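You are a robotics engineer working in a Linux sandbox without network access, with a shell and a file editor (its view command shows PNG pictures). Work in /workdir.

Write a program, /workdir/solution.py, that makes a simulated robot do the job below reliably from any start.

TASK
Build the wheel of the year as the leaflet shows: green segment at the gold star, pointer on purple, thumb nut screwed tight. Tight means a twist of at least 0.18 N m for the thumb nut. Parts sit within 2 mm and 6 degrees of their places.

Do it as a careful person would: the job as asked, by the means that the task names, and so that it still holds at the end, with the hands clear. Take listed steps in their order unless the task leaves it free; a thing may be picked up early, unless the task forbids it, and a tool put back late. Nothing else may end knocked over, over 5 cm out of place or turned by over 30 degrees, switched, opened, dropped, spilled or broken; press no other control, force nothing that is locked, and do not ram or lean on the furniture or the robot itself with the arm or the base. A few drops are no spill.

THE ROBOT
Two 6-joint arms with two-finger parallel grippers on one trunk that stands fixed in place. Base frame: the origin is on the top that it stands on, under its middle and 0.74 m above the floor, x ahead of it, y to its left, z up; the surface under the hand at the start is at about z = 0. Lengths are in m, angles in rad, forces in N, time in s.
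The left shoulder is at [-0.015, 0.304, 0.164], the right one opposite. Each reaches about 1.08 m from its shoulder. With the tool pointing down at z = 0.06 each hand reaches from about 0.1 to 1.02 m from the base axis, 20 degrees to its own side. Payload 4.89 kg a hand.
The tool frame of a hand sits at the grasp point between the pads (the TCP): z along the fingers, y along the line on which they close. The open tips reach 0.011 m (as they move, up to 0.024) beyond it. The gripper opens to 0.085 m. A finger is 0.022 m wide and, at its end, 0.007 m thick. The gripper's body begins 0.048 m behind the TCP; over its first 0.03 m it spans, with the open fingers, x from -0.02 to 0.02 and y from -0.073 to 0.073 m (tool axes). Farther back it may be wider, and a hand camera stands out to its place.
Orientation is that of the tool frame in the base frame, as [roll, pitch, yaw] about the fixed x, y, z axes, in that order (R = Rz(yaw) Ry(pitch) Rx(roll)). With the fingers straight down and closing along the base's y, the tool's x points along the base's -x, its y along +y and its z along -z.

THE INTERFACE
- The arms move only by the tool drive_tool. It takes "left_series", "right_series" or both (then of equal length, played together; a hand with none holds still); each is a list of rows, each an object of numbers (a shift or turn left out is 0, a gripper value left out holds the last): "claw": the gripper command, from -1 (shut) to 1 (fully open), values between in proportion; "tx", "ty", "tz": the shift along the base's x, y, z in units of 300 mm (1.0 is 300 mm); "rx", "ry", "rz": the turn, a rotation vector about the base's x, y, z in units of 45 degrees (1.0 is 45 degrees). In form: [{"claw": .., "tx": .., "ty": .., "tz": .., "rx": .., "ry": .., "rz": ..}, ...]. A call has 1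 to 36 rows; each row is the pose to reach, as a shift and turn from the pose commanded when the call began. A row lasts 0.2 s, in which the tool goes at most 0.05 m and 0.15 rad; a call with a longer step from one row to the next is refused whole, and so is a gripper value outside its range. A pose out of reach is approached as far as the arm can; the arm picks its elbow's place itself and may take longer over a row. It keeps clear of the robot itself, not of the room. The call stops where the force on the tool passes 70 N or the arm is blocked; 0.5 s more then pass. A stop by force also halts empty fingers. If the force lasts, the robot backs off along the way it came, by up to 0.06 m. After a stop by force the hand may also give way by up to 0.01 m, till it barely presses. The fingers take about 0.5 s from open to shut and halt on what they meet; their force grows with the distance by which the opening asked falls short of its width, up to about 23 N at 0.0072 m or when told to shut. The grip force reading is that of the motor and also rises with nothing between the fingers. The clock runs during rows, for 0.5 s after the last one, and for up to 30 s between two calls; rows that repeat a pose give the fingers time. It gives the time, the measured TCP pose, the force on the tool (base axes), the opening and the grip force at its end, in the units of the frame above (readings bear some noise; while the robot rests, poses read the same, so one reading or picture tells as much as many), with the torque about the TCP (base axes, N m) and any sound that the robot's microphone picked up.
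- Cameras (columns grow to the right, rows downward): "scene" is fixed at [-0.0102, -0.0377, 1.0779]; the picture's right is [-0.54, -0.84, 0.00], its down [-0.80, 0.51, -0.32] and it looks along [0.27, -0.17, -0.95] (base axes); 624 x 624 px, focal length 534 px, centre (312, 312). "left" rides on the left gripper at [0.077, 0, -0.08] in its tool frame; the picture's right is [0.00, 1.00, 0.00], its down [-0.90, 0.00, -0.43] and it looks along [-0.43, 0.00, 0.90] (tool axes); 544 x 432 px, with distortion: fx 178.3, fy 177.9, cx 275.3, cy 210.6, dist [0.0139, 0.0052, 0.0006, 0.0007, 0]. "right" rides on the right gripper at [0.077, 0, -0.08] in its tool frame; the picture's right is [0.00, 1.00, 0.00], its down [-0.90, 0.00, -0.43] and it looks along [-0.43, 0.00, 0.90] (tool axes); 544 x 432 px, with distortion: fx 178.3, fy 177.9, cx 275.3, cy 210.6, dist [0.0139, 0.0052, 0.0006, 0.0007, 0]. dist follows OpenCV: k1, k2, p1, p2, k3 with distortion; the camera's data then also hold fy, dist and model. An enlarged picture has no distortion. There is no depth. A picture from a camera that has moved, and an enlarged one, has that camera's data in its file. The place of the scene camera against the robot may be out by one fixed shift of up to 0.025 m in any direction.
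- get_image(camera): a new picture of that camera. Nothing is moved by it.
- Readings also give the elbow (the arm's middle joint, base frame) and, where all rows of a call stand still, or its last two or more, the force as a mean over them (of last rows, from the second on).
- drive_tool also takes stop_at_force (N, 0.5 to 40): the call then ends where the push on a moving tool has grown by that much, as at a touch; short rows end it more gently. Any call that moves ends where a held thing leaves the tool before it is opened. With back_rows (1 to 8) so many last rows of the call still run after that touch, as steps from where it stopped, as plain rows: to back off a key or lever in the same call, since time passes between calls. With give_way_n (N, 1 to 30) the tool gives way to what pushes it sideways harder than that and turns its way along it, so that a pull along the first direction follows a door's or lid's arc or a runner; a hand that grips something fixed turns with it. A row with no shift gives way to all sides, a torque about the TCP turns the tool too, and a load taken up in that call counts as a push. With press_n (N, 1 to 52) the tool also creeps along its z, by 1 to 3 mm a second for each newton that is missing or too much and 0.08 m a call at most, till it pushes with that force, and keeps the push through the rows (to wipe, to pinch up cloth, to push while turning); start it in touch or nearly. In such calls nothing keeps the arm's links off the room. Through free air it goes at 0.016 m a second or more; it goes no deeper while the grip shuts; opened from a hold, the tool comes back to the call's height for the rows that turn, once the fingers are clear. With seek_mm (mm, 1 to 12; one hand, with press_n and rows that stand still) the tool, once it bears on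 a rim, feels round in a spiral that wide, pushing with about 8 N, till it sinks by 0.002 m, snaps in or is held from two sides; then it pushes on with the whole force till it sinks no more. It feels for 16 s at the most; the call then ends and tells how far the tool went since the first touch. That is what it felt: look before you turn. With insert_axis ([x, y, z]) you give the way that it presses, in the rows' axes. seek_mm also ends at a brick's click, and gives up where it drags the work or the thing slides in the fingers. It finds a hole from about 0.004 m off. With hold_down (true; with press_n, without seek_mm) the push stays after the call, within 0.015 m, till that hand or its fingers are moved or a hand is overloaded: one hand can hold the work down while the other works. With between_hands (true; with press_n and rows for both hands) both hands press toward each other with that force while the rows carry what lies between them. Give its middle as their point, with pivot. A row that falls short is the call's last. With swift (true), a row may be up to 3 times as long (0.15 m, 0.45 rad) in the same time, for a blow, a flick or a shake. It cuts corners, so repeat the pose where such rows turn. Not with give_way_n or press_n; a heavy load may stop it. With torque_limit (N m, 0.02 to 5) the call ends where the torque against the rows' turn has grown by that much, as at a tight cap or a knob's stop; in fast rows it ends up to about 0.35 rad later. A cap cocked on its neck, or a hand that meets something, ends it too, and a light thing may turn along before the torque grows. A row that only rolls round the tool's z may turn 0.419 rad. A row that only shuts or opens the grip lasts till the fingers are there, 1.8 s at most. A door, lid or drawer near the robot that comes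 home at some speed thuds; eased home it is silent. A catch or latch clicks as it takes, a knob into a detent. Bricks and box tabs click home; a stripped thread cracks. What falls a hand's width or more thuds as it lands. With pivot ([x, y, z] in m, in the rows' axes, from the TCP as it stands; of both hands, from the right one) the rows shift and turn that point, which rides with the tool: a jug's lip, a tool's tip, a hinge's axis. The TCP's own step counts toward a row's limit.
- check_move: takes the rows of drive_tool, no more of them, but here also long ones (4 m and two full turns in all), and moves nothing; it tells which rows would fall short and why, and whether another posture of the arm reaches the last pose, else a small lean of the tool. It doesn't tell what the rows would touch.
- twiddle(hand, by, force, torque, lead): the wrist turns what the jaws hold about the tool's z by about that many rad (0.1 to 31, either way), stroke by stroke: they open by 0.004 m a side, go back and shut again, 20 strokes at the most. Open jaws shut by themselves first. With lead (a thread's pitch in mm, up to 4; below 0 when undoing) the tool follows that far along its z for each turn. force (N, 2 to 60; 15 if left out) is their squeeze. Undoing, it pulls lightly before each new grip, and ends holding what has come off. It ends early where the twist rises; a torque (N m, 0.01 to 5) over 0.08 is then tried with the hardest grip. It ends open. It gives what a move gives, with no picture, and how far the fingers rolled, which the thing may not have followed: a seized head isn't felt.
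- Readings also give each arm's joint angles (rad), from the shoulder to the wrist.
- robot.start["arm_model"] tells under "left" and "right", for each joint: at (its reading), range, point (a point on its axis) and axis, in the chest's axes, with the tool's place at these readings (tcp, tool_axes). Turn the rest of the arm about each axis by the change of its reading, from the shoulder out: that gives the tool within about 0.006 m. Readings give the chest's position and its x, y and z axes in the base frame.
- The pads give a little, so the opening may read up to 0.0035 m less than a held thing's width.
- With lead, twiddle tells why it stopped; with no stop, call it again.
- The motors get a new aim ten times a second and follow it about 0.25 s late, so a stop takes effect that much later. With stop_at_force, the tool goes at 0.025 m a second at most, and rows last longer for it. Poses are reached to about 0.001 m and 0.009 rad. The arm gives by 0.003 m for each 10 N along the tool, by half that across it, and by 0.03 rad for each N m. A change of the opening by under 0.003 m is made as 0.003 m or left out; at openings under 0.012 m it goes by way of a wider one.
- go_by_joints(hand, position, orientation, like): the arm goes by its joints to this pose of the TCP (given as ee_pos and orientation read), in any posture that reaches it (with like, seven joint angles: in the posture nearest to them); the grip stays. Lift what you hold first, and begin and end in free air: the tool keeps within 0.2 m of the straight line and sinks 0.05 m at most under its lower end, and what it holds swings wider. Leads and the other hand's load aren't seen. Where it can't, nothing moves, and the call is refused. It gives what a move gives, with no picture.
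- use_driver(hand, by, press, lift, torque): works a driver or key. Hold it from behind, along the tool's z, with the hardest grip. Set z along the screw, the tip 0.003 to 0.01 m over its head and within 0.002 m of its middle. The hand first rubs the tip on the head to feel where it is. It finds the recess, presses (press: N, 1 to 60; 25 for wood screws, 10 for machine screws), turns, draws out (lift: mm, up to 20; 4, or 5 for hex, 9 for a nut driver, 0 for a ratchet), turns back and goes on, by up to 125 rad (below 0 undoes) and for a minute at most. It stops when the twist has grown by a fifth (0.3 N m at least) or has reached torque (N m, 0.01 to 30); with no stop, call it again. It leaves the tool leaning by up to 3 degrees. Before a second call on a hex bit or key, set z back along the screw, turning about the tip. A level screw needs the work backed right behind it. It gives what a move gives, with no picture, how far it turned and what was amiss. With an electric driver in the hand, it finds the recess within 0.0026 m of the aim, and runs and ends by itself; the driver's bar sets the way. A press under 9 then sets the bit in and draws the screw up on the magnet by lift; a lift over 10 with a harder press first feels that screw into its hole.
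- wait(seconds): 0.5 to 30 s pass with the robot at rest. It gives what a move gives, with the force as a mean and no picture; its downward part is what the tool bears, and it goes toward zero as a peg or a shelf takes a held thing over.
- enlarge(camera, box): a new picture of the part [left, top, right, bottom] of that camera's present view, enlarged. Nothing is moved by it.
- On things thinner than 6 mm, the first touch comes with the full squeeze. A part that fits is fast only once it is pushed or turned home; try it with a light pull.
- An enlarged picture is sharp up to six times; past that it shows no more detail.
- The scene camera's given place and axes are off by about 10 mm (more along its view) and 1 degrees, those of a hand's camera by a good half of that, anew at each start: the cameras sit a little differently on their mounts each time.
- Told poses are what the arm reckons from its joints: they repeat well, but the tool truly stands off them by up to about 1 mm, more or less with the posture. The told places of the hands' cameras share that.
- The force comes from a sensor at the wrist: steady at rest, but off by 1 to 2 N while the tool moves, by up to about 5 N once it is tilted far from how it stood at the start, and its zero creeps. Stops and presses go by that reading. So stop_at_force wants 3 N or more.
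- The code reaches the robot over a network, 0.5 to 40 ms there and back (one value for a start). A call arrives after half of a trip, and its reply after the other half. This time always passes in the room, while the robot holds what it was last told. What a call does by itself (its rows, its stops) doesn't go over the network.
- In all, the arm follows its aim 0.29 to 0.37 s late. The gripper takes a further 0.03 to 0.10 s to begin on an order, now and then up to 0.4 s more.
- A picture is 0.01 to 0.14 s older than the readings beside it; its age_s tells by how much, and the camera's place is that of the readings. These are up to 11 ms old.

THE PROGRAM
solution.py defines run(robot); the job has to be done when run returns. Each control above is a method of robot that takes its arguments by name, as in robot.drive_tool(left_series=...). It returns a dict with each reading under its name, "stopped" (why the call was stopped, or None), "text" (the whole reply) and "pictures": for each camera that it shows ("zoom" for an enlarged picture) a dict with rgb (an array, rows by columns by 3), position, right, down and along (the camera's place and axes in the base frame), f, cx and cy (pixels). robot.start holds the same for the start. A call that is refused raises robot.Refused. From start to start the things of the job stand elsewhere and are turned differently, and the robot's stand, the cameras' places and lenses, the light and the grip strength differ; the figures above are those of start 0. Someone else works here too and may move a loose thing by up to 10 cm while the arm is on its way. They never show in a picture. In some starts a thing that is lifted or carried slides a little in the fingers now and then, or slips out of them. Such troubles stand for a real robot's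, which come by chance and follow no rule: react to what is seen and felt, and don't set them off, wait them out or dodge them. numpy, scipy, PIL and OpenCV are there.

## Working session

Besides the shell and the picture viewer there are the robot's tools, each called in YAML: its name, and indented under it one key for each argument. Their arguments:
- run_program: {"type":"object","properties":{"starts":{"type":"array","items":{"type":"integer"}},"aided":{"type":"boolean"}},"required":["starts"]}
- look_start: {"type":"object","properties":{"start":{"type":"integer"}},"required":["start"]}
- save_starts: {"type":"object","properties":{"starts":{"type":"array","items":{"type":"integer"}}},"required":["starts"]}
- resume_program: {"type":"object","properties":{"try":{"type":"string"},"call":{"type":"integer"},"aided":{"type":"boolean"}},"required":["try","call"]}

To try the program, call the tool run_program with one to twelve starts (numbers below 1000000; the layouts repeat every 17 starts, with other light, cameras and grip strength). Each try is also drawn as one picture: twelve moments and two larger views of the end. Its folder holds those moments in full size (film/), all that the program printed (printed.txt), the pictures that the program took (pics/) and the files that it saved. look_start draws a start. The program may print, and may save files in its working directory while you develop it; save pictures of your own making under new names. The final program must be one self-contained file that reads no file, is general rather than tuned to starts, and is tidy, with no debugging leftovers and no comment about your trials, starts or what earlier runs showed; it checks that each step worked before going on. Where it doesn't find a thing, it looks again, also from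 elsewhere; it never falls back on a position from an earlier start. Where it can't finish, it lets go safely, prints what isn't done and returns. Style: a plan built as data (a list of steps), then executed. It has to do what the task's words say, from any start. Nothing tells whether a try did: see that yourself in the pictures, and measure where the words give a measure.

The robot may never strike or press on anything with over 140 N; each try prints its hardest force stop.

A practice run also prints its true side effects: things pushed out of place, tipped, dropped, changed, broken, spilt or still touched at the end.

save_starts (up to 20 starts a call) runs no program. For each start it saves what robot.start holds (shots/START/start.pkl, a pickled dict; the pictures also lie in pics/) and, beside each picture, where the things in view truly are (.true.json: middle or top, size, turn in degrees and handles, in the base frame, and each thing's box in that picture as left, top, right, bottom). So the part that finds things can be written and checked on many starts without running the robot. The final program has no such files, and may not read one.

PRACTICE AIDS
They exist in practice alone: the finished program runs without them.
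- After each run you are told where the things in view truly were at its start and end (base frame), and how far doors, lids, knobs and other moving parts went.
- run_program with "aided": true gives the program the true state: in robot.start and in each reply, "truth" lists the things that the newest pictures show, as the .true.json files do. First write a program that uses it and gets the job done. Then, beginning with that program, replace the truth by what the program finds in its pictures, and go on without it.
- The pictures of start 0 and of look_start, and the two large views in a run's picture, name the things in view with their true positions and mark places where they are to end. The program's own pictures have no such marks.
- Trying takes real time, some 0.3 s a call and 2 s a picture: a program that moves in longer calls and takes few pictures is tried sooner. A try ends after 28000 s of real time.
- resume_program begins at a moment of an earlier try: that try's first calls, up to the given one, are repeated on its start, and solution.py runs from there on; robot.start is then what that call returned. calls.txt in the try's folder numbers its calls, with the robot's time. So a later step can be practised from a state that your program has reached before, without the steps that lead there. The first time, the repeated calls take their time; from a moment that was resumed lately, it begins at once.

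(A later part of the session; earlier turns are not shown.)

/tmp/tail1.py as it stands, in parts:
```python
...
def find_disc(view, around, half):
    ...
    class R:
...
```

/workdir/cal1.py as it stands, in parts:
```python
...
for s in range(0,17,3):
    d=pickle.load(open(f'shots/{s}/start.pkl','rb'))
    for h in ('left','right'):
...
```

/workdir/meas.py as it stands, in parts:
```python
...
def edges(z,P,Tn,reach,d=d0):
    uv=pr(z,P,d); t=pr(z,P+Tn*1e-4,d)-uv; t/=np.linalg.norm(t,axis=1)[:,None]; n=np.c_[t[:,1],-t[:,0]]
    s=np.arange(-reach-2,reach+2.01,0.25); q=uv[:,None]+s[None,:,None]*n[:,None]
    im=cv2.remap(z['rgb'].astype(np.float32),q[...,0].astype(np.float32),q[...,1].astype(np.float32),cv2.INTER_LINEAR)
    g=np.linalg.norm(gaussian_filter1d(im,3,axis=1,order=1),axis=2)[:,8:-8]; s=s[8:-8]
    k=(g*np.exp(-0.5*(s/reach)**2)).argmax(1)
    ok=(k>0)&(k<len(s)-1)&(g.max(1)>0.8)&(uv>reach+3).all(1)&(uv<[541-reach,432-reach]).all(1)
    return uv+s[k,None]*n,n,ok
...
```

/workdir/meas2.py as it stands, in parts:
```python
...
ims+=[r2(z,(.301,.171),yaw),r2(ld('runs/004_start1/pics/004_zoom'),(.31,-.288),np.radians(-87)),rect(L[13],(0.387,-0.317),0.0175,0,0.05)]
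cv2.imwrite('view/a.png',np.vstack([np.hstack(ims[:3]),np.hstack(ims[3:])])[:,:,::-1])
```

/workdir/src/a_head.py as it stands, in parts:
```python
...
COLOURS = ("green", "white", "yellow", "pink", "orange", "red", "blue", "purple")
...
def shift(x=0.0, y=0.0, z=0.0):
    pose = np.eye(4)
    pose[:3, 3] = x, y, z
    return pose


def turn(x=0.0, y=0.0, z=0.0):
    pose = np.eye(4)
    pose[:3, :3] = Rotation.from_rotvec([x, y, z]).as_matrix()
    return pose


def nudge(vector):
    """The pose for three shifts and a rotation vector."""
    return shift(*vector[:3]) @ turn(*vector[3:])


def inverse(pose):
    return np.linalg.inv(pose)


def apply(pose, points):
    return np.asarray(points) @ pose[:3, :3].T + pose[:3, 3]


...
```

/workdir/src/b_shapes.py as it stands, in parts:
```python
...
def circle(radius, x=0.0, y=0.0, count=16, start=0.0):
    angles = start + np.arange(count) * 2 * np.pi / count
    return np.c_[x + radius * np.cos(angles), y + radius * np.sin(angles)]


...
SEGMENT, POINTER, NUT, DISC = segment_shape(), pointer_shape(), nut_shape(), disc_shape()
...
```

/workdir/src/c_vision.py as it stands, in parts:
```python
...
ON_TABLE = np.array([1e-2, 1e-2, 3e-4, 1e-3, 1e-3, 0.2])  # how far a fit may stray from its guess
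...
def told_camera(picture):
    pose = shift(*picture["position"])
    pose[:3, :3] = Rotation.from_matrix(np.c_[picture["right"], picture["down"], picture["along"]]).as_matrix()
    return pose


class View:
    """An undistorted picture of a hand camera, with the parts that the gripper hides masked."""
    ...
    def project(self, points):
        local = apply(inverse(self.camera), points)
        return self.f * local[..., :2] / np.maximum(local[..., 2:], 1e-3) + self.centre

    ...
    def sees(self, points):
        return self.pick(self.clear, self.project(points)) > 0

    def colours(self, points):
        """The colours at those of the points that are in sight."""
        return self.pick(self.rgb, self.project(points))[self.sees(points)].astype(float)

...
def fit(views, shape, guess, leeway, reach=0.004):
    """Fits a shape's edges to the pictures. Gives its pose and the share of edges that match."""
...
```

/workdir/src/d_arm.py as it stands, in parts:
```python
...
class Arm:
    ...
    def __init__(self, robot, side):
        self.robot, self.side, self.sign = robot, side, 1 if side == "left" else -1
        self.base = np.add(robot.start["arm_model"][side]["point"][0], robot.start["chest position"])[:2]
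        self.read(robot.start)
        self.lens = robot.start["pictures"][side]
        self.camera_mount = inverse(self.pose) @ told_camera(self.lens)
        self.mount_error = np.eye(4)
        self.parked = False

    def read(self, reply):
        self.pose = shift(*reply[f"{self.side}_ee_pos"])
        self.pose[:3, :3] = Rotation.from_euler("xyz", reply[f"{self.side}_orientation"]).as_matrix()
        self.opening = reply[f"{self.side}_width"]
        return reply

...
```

run_program:
  starts: [17,20]
  aided: true

```text
start 17: the program ran to its end; ended at 101 s after 80 calls; force stops 0; side effects: none; picture: runs/009_start17/film.png
truly, at the start (base frame, m): slate disc middle [0.279, -0.092, 0.027], turned -94.0 degrees; yule segment middle [0.084, -0.174, 0.008], turned -53.0 degrees; imbolc segment middle [0.246, 0.211, 0.008], turned -122.0 degrees; ostara segment middle [0.348, -0.44, 0.008], turned -168.0 degrees; beltane segment middle [0.123, 0.101, 0.008], turned -79.0 degrees; litha segment middle [0.335, 0.099, 0.008], turned -87.0 degrees; lammas segment middle [0.203, -0.441, 0.008], turned -1.0 degrees; mabon segment middle [0.129, 0.217, 0.008], turned 12.0 degrees; samhain segment middle [0.243, -0.291, 0.008], turned -75.0 degrees; pointer middle [0.432, 0.106, 0.005], turned -132.0 degrees; thumb nut middle [0.387, -0.317, 0.009], turned -50.0 degrees; leaflet middle [0.619, -0.032, 0.133], turned -82.0 degrees; glitter jar middle [0.46, -0.65, 0.026], turned -90.0 degrees; pigment bottle middle [0.4, -0.72, 0.061], turned -90.0 degrees; pigment bottle middle [0.32, -0.7, 0.061], turned -98.0 degrees
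truly, at the end (base frame, m): slate disc middle [0.279, -0.092, 0.027], turned -94.0 degrees; yule segment middle [0.084, -0.174, 0.008], turned -53.0 degrees; imbolc segment middle [0.246, 0.211, 0.008], turned -122.0 degrees; ostara segment middle [0.348, -0.44, 0.008], turned -168.0 degrees; beltane segment middle [0.123, 0.101, 0.008], turned -79.0 degrees; litha segment middle [0.335, 0.099, 0.008], turned -87.0 degrees; lammas segment middle [0.203, -0.441, 0.008], turned -1.0 degrees; mabon segment middle [0.129, 0.217, 0.008], turned 12.0 degrees; samhain segment middle [0.243, -0.291, 0.008], turned -75.0 degrees; pointer middle [0.432, 0.106, 0.005], turned -132.0 degrees; thumb nut middle [0.387, -0.317, 0.009], turned -50.0 degrees
left [ 0.2805 -0.0969 -0.0087] -0.062 0.81
left [-0.39   0.402  0.36 ] 107
right [ 0.2814 -0.0905  0.0061] -0.07 0.92
right [-0.389 -0.401  0.36 ] 181

start 20: the program ran to its end; ended at 99 s after 80 calls; force stops 0; side effects: none; picture: runs/009_start20/film.png
truly, at the start (base frame, m): slate disc middle [0.27, 0.055, 0.027], turned -93.0 degrees; yule segment middle [0.223, -0.154, 0.008], turned 68.0 degrees; imbolc segment middle [0.376, 0.364, 0.008], turned -130.0 degrees; ostara segment middle [0.312, -0.263, 0.008], turned 38.0 degrees; beltane segment middle [0.085, 0.235, 0.008], turned 2.0 degrees; litha segment middle [0.332, 0.248, 0.008], turned -93.0 degrees; lammas segment middle [0.022, -0.193, 0.008], turned 30.0 degrees; mabon segment middle [0.171, 0.355, 0.008], turned 94.0 degrees; samhain segment middle [0.387, -0.159, 0.008], turned -80.0 degrees; pointer middle [0.483, 0.283, 0.005], turned -39.0 degrees; thumb nut middle [0.42, -0.262, 0.009], turned -60.0 degrees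; leaflet middle [0.629, -0.018, 0.133], turned -106.0 degrees; glitter jar middle [0.51, -0.5, 0.026], turned -90.0 degrees
truly, at the end (base frame, m): slate disc middle [0.27, 0.055, 0.027], turned -93.0 degrees; yule segment middle [0.223, -0.154, 0.008], turned 68.0 degrees; imbolc segment middle [0.376, 0.364, 0.008], turned -130.0 degrees; ostara segment middle [0.312, -0.263, 0.008], turned 38.0 degrees; beltane segment middle [0.085, 0.235, 0.008], turned 2.0 degrees; litha segment middle [0.332, 0.248, 0.008], turned -93.0 degrees; lammas segment middle [0.022, -0.193, 0.008], turned 30.0 degrees; mabon segment middle [0.171, 0.355, 0.008], turned 94.0 degrees; samhain segment middle [0.387, -0.159, 0.008], turned -80.0 degrees; pointer middle [0.483, 0.283, 0.005], turned -39.0 degrees; thumb nut middle [0.42, -0.262, 0.009], turned -60.0 degrees
left [ 0.2752  0.0539 -0.0025] -0.041 0.98
left [-0.39   0.401  0.36 ] 103
right [0.2722 0.0555 0.0029] -0.058 0.97
right [-0.39  -0.401  0.36 ] 174
```

View /workdir/runs/009_start20/film.png

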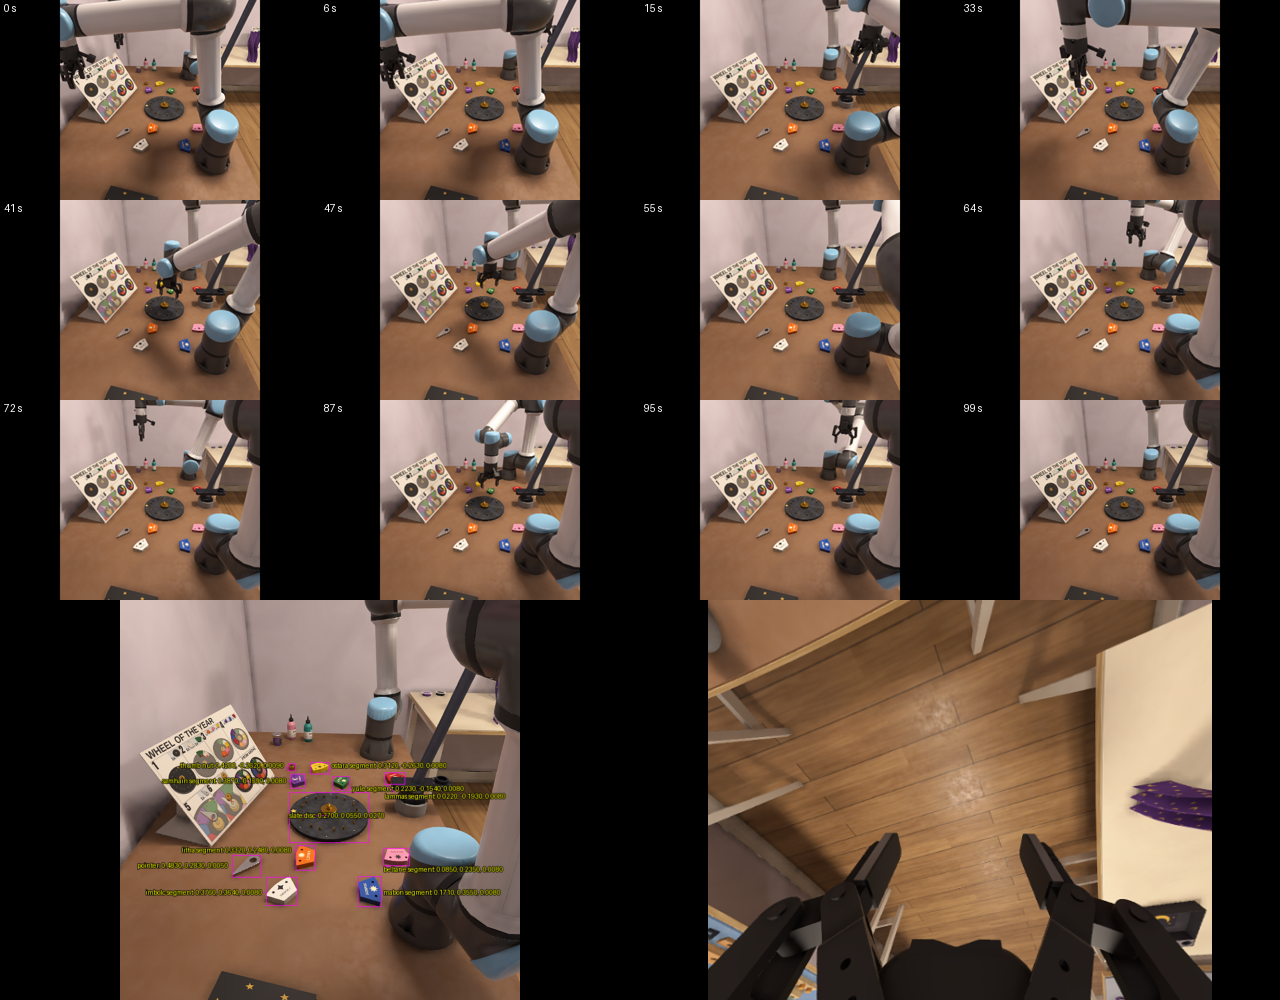

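```bash
cd /workdir && cat > vt.py <<'EOF'
import pickle,numpy as np,cv2,time,glob,json
exec(''.join(open(f).read() for f in sorted(glob.glob('/workdir/src/[a-z]_*.py'))))
np.set_printoptions(precision=2,suppress=True,linewidth=160)
NOM=shift(0.0769,0,-0.0805)@turn(-0.3491,-0.3491,1.5421)
def mk(z,err=np.eye(4),w=0.085): return View(z,err,told_camera(z)@inverse(NOM),w)
def mv(e,err=np.eye(4)): return View(e['pic'],err,e['tool'],e['opening'])
def draw(v,items=(),mask=True,size=(544,435),text=None):
    im=v.rgb.copy()
    if mask: im[cv2.morphologyEx(v.clear,cv2.MORPH_GRADIENT,np.ones((2,2),np.uint8))>0]=(0,255,255)
    for sh,p in items:
        for u in v.project(apply(p,sh.edges[sh.edges[:,6]==0,:3])):
            if abs(u).max()<2000: cv2.circle(im,(int(round(u[0]*8)),int(round(u[1]*8))),6,(0,255,0),-1,cv2.LINE_AA,3)
    k=min(size[0]/im.shape[1],size[1]/im.shape[0]); im=cv2.resize(im,None,fx=k,fy=k,interpolation=cv2.INTER_AREA)[:size[1],:size[0]]
    out=np.zeros((size[1],size[0],3),np.uint8); out[:im.shape[0],:im.shape[1]]=im
    if text: cv2.putText(out,text,(3,14),0,0.45,(255,255,0),1)
    return out
def sheet(ims,name='view/a.png',w=3):
    ims=list(ims)
    while len(ims)%w: ims.append(np.zeros_like(ims[0]))
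    cv2.imwrite(name,np.vstack([np.hstack(ims[i:i+w]) for i in range(0,len(ims),w)])[:,:,::-1])
def v6(p): return np.r_[p[:3,3]*1000,np.degrees(Rotation.from_matrix(p[:3,:3]).as_euler('xyz'))]
EOF
python3 - <<'EOF'
from vt import *
L,TR=pickle.load(open('runs/009_start20/survey.pkl','rb'))
print([(e['tag'],e['pic']['rgb'].shape[:2],round(e['pic']['f'])) for e in L])
sheet([draw(mv(e),size=(400,300),text=e['side']+e['tag']) for e in L if e['tag']!='cal'][:25],w=4)
EOF
sed -n 1,90p runs/009_start20/calls.txt | cut -c1-110 | head -50
```

```text
[('st0', (435, 544), 321), ('st0', (435, 544), 411), ('st0', (435, 544), 476), ('st0', (435, 544), 478), ('st1', (435, 544), 335), ('st1', (435, 544), 356), ('st1', (435, 544), 491), ('st1', (435, 544), 495), ('st2', (435, 544), 324), ('st2', (435, 544), 370), ('st2', (435, 544), 501), ('st2', (435, 544), 500), ('disc', (435, 544), 242), ('cal', (435, 544), 401), ('cal', (435, 544), 262), ('cal', (435, 544), 253), ('cal', (435, 544), 277), ('cal', (435, 544), 259), ('st0', (435, 544), 321), ('st0', (435, 544), 420), ('st0', (435, 544), 474), ('st0', (435, 544), 480), ('st1', (435, 544), 339), ('st1', (435, 544), 348), ('st1', (435, 544), 492), ('st1', (435, 544), 492), ('st2', (435, 544), 316), ('st2', (435, 544), 379), ('st2', (435, 544), 497), ('st2', (435, 544), 502), ('disc', (435, 544), 239), ('cal', (435, 544), 403), ('cal', (435, 544), 261), ('cal', (435, 544), 253), ('cal', (435, 544), 278), ('cal', (435, 544), 260)]
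1 5.7 s drive_tool
2 8.9 s drive_tool
3 14.5 s drive_tool
4 18.6 s drive_tool
5 24.2 s drive_tool
6 25.4 s drive_tool
7 25.4 s check_move
8 28.3 s drive_tool
9 28.3 s enlarge
10 28.3 s enlarge
11 28.4 s enlarge
12 28.4 s enlarge
13 28.4 s check_move
14 32.9 s drive_tool
15 32.9 s enlarge
16 32.9 s enlarge
17 32.9 s enlarge
18 33.0 s enlarge
19 33.0 s check_move
20 35.6 s drive_tool
21 35.6 s enlarge
22 35.7 s enlarge
23 35.7 s enlarge
24 35.7 s enlarge
25 35.8 s enlarge
26 35.9 s check_move
27 37.5 s drive_tool
28 37.5 s enlarge
29 37.5 s check_move
30 40.6 s drive_tool
31 40.6 s enlarge
32 40.6 s check_move
33 43.3 s drive_tool
34 43.3 s enlarge
35 43.3 s check_move
36 47.0 s drive_tool
37 47.0 s enlarge
38 47.0 s check_move
39 49.4 s drive_tool
40 49.5 s enlarge
41 55.1 s drive_tool
42 57.9 s drive_tool
43 63.6 s drive_tool
44 64.8 s drive_tool
45 64.8 s check_move
46 67.7 s drive_tool
47 67.7 s enlarge
48 67.7 s enlarge
49 67.7 s enlarge
50 67.8 s enlarge
```

View /workdir/view/a.png

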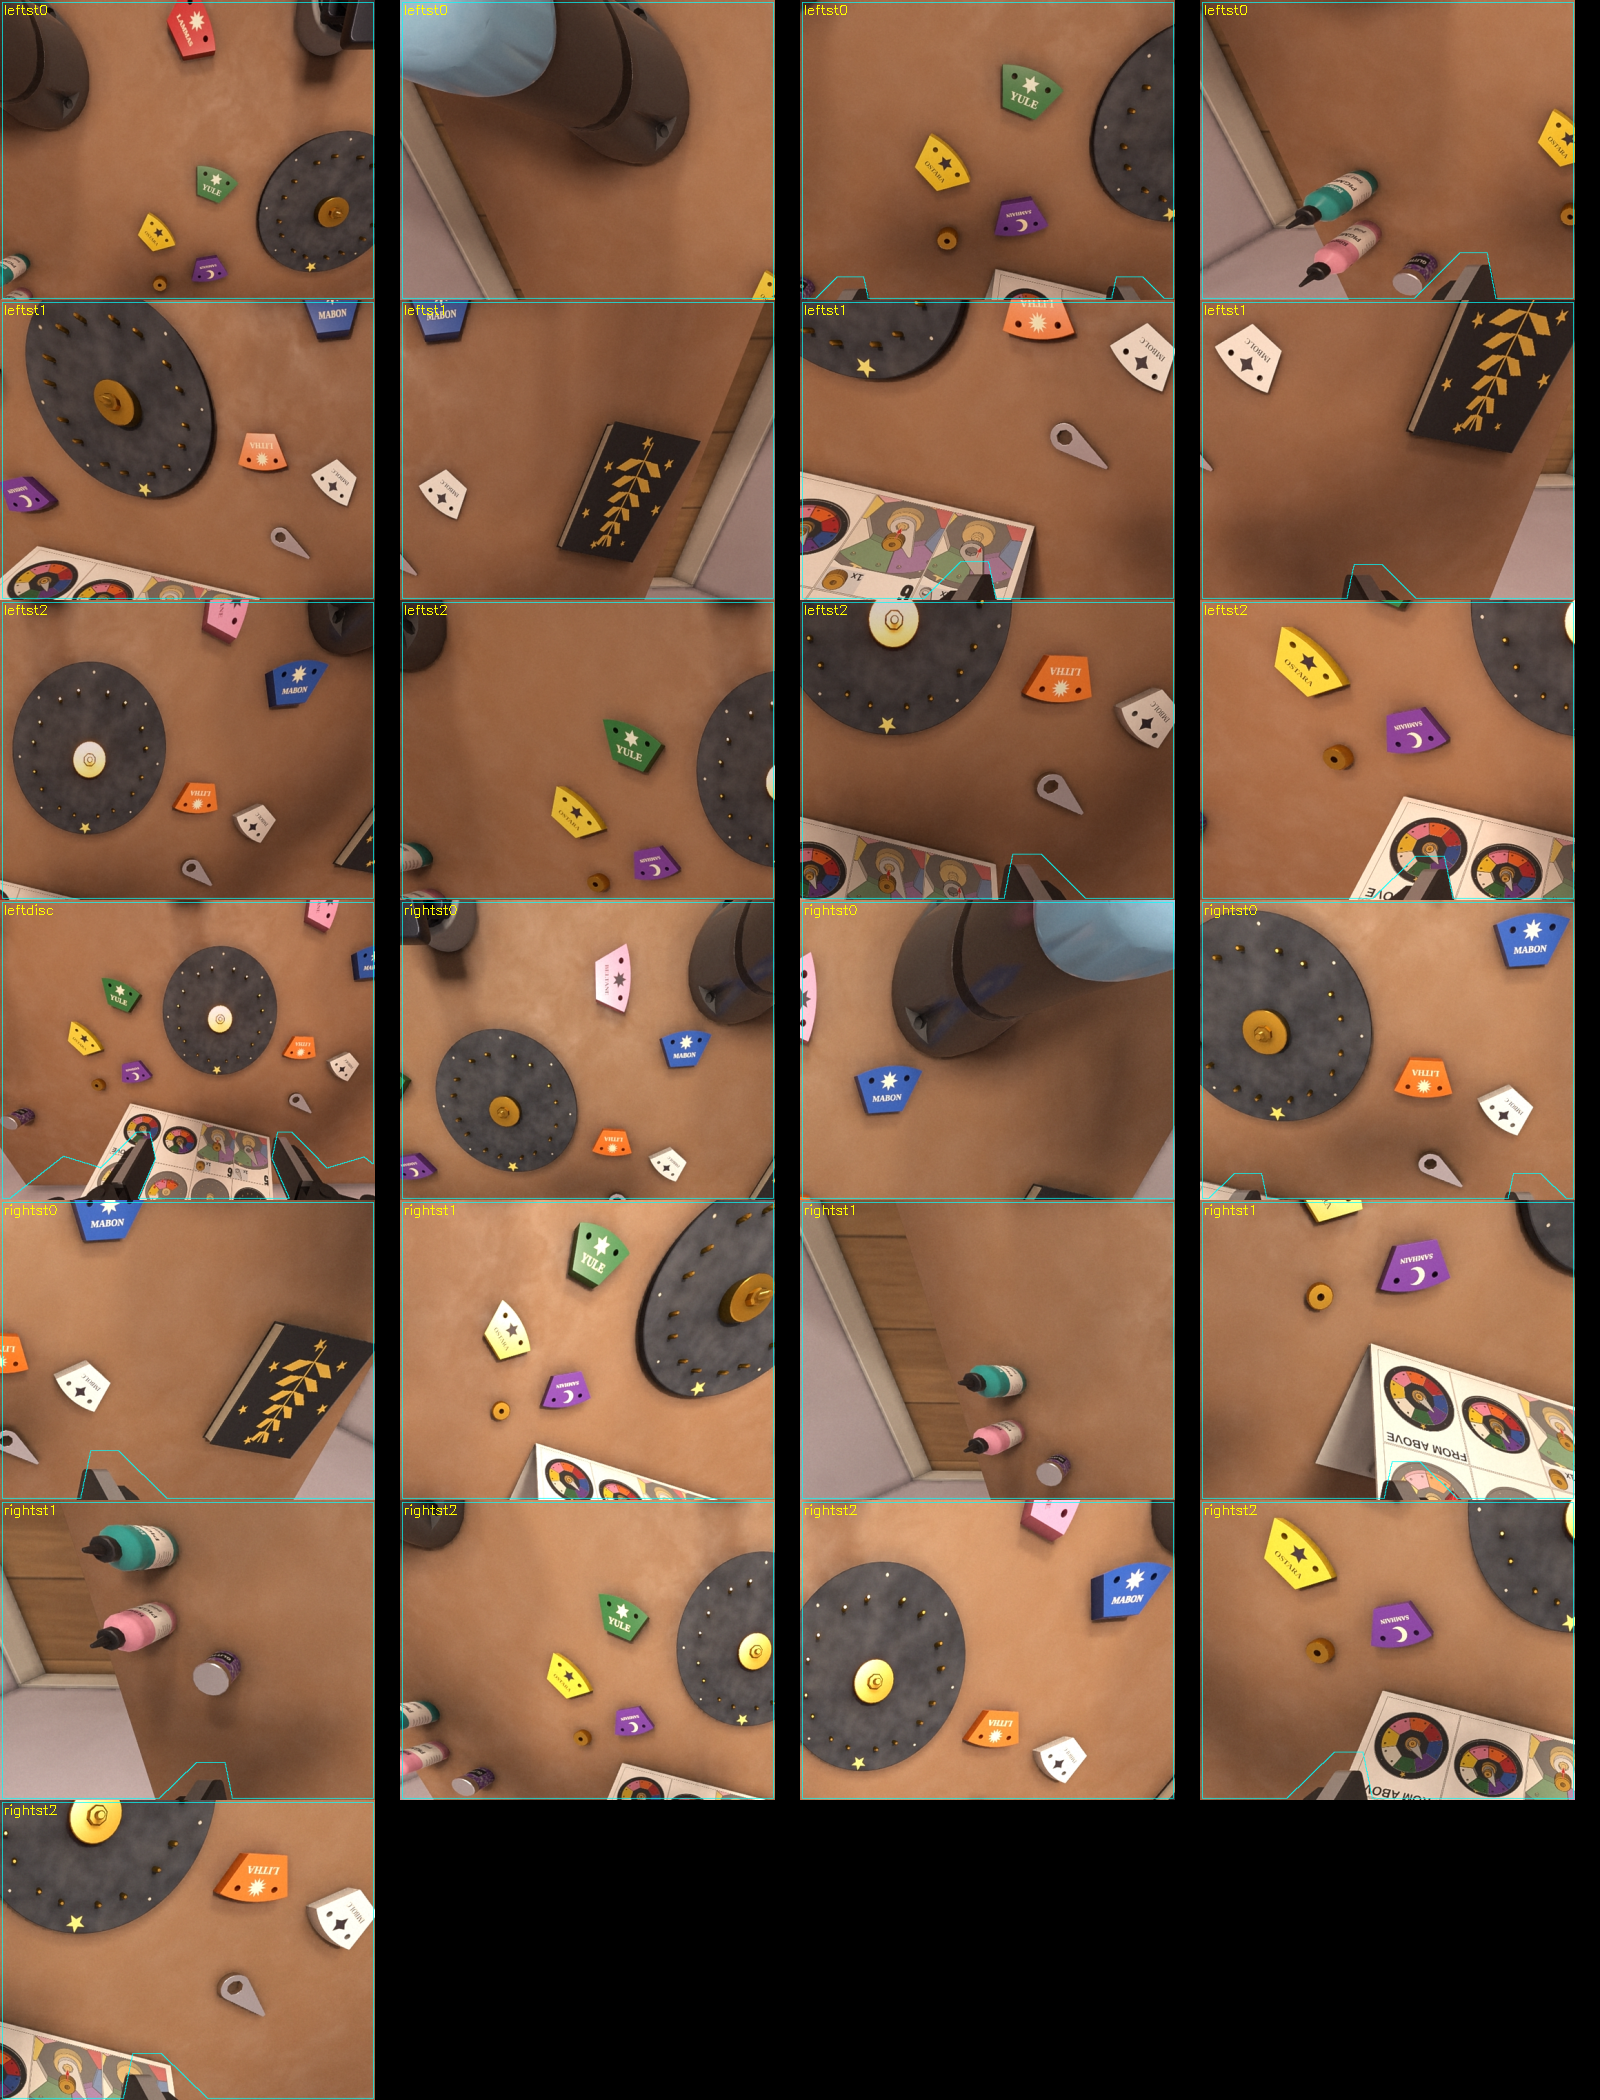

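```bash
cd /workdir && ls runs/009_start20/film runs/009_start17/film && python3 - <<'EOF'
import cv2,glob,numpy as np
a=cv2.imread('runs/009_start17/film.png'); print(a.shape)
f=sorted(glob.glob('runs/009_start20/film/*'))
b=cv2.imread(f[11]); 
cv2.imwrite('view/a.png',np.hstack([cv2.resize(b,(500,500)),cv2.resize(a[600:,:],(1600,500))[:,850:1550]]))
EOF
cat > t2.py <<'EOF'
from vt import *
exec(open('/tmp/tail1.py').read())
for st in (17,20):
  L,TR=pickle.load(open(f'runs/009_start{st}/survey.pkl','rb'))
  for side in ('left','right'):
    V=[mv(e) for e in L if e['side']==side and e['tag'] in('cal','disc')]
    t=time.time(); R=[find_disc(v,shift(.3),.16) for v in V]; print(st,side,np.array([r[1] for r in R]),round(time.time()-t,1))
    pts=DISC.corners
    def cal(idx):
        def res(x):
            D=shift(*x[6:9])@turn(z=x[9]); r=[]
            for i in idx:
                v,p=V[i],R[i][0]
                a=apply(inverse(v.told@nudge(x[:6]))@D,pts); b=apply(inverse(v.told)@p,pts)
                r.append((a[:,:2]/a[:,2:]-b[:,:2]/b[:,2:])/0.01)
            return np.r_[np.ravel(r),x[:3]/0.006,x[3:6]/0.01,x[8]/0.0007]
        s=least_squares(res,[0]*6+[.3,0,0,0]); return s.x*[1e3,1e3,1e3,57.3,57.3,57.3,1e3,1e3,1e3,57.3],np.std(s.fun[:-7])*0.01*270
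    for idx in (range(6),(0,1,2,4),(0,2,3,4),(0,2,4,5),(1,2,3,4,5)): print('  ',idx,*cal(idx))
EOF
python3 t2.py
```

```text
runs/009_start17/film:
00_0s.png
01_6s.png
02_25s.png
03_34s.png
04_39s.png
05_44s.png
06_56s.png
07_66s.png
08_75s.png
09_83s.png
10_97s.png
11_101s.png

runs/009_start20/film:
00_0s.png
01_6s.png
02_15s.png
03_33s.png
04_41s.png
05_47s.png
06_55s.png
07_64s.png
08_72s.png
09_87s.png
10_95s.png
11_99s.png
(1000, 1280, 3)
17 left [0.81 0.85 0.79 0.76 0.8  0.33] 0.6
   range(0, 6) [ 116.64  -81.53  -38.09  -25.16  -28.97   22.09  272.32 -129.99   -1.33  -44.65] 82.58011601386842
   (0, 1, 2, 4) [  5.98   1.5   -8.6   -0.26  -0.33   0.44 278.66 -91.5   -0.11  -3.91] 0.1794944230687259
   (0, 2, 3, 4) [  5.68   1.74  -8.31  -0.17  -0.24   0.35 278.61 -91.37  -0.11  -3.77] 0.2745348281392781
   (0, 2, 4, 5) [ 190.27  -82.69  -60.17  -34.05  -36.35   29.01  272.44 -154.07   -1.16  -65.5 ] 93.10103576906403
   (1, 2, 3, 4, 5) [ 164.81   30.07  -11.97    1.5   -37.45    5.59  269.32 -108.78   -1.14  -34.72] 89.22648334245785
17 right [0.92 0.88 0.83 0.8  0.89 0.79] 0.5
   range(0, 6) [ -1.32  -4.84   3.66  -0.1    0.07   0.02 279.45 -91.31   0.07  -4.01] 0.1622928777484223
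   (0, 1, 2, 4) [ -1.1   -4.91   3.61  -0.13  -0.03   0.12 279.47 -91.41   0.08  -4.12] 0.14750117325030107
   (0, 2, 3, 4) [ -1.33  -4.87   3.58  -0.13   0.04   0.05 279.49 -91.32   0.07  -4.05] 0.13649588412892044
   (0, 2, 4, 5) [ -1.08  -4.86   3.75  -0.11  -0.02   0.07 279.39 -91.34   0.07  -4.08] 0.139261416398704
   (1, 2, 3, 4, 5) [ -1.35  -4.85   3.66  -0.11   0.07   0.02 279.45 -91.31   0.07  -4.01] 0.15892449819237525
20 left [0.98 0.94 0.92 0.84 0.92 0.87] 0.4
   range(0, 6) [  1.45  -2.65  -4.31   0.21  -0.34   0.64 269.37  55.03  -0.05  -3.11] 0.1475166482920597
   (0, 1, 2, 4) [  1.    -2.59  -4.18   0.24  -0.16   0.41 269.29  55.24  -0.04  -2.82] 0.13127867816218308
   (0, 2, 3, 4) [  1.37  -2.49  -4.27   0.24  -0.28   0.53 269.3   55.12  -0.05  -3.01] 0.1425788932431197
   (0, 2, 4, 5) [  1.51  -2.67  -4.23   0.22  -0.36   0.62 269.36  55.05  -0.04  -3.09] 0.13452358416847313
   (1, 2, 3, 4, 5) [  1.42  -2.86  -4.36   0.16  -0.34   0.65 269.36  55.01  -0.04  -3.13] 0.13956746875254683
20 right [0.97 0.94 0.89 0.86 0.93 0.83] 0.5
   range(0, 6) [  2.12  -4.48  -0.69  -0.38  -0.2   -0.32 270.12  55.4    0.01  -3.15] 0.141389763630308
   (0, 1, 2, 4) [  2.02  -4.37  -0.62  -0.35  -0.2   -0.28 270.09  55.41   0.02  -3.16] 0.13207939670535965
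   (0, 2, 3, 4) [  2.12  -4.44  -0.72  -0.37  -0.21  -0.3  270.16  55.39   0.01  -3.17] 0.16148135051553675
   (0, 2, 4, 5) [  2.21  -4.28  -0.59  -0.32  -0.25  -0.26 270.07  55.39   0.02  -3.2 ] 0.133616901067297
   (1, 2, 3, 4, 5) [  2.12  -4.57  -0.72  -0.4   -0.2   -0.31 270.11  55.39   0.01  -3.17] 0.12914708096114455
```

View /workdir/view/a.png

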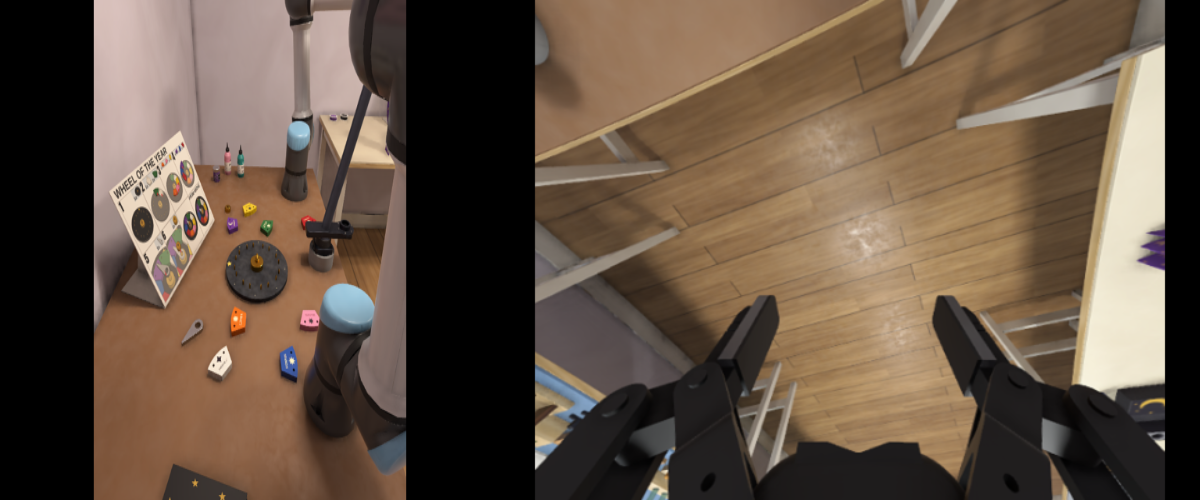

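```bash
cd /workdir && cat > t3.py <<'EOF'
from vt import *
NAMES=dict(yule='green',imbolc='white',ostara='yellow',beltane='pink',litha='orange',lammas='red',mabon='blue',samhain='purple')
g=np.array([(x,y,0.016) for x in np.arange(-.03,.031,.0015) for y in np.arange(-.022,.022,.0015)])
ins=np.array([cv2.pointPolygonTest((SEGMENT.outline*1000).astype(np.float32),(p[0]*1000,p[1]*1000),True) for p in g])
FACE=g[(ins>3)&(np.hypot(abs(g[:,0])-.021,g[:,1]-.011)>.006)]
D={c:[] for c in COLOURS}
def add(v,p,c,tag):
    if v.sees(apply(p,FACE)).mean()<.95: return
    col=v.colours(apply(p,FACE)); m=np.median(col,0); l=np.log(col.mean(1)+30); a,b,d=np.percentile(l,[4,50,96])
    D[c].append((m,(d-b)-(b-a),tag))
for s in range(17):
    d=pickle.load(open(f'shots/{s}/start.pkl','rb'))
    for h in('left','right'):
        z=dict(d['pictures'][h]); K=np.array([[z['f'],0,z['cx']-.5],[0,z['fy'],z['cy']-.5],[0,0,1]]); K2=K.copy(); K2[1,1]=z['f']
        z['rgb']=cv2.undistort(z['rgb'],K,z['dist'],None,K2); v=mk(z)
        for t in json.load(open(f'shots/{s}/pics/000_{h}.true.json'))['things']:
            c=NAMES.get(t['name'].split()[0])
            if not c: continue
            p=shift(*t['centre'][:2])@turn(z=np.radians(t['yaw'])); p,q=fit([v],SEGMENT,p,ON_TABLE,0.012)
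            if q>.6: add(v,p,c,f'{s}{h[0]}')
for f in glob.glob('runs/*/survey.pkl'):
    L,TR=pickle.load(open(f,'rb'))
    for e in L:
        v=mv(e)
        for n,T in TR.items():
            c=NAMES.get(n.split()[0]); t=T[-1]
            if not c: continue
            p=shift(*t['centre'][:2])@turn(z=np.radians(t['yaw']))
            if not v.sees(p[None,:3,3]).all(): continue
            p,q=fit([v],SEGMENT,p,ON_TABLE,0.012)
            if q>.6: add(v,p,c,f[-14:-11]+e['side'][0])
pickle.dump(D,open('col.pkl','wb'))
im=np.full((900,900,3),255,np.uint8)
for c,R in D.items():
    M=np.array([r[0] for r in R]); P=np.array([r[1] for r in R]); print(c,len(R),np.median(M,0),'pol',np.percentile(P,[0,10,50,90,100]))
    for m,p,t in R:
        n=m/m.max(); x=n[0]-(n[1]+n[2])/2; y=.866*(n[1]-n[2]); u=(int(450+x*450),int(450-y*450))
        cv2.circle(im,u,5,m.tolist(),-1); cv2.putText(im,c[0] if c!='purple' else 'v',(u[0]-3,u[1]+3),0,.35,(0,0,0))
cv2.drawMarker(im,(450,450),(0,0,0)); cv2.imwrite('view/a.png',im[:,:,::-1])
EOF
python3 t3.py
```

```text
green 5 [100. 135.  79.] pol [0.25 0.35 0.51 0.62 0.64]
white 23 [242. 231. 223.] pol [-1.04 -1.   -0.83 -0.53 -0.48]
yellow 23 [238. 208.  65.] pol [-0.72 -0.69 -0.5  -0.3  -0.17]
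pink 3 [255. 215. 225.] pol [-0.63 -0.62 -0.58 -0.48 -0.45]
orange 23 [253. 136.  55.] pol [-1.34  0.16  0.36  0.38  0.39]
red 2 [175.  44.  45.] pol [0.63 0.64 0.65 0.66 0.67]
blue 8 [ 69.  103.5 187. ] pol [0.2  0.4  0.54 0.61 0.63]
purple 22 [134.   74.  166.5] pol [-0.02  0.44  0.47  0.51  0.54]
```

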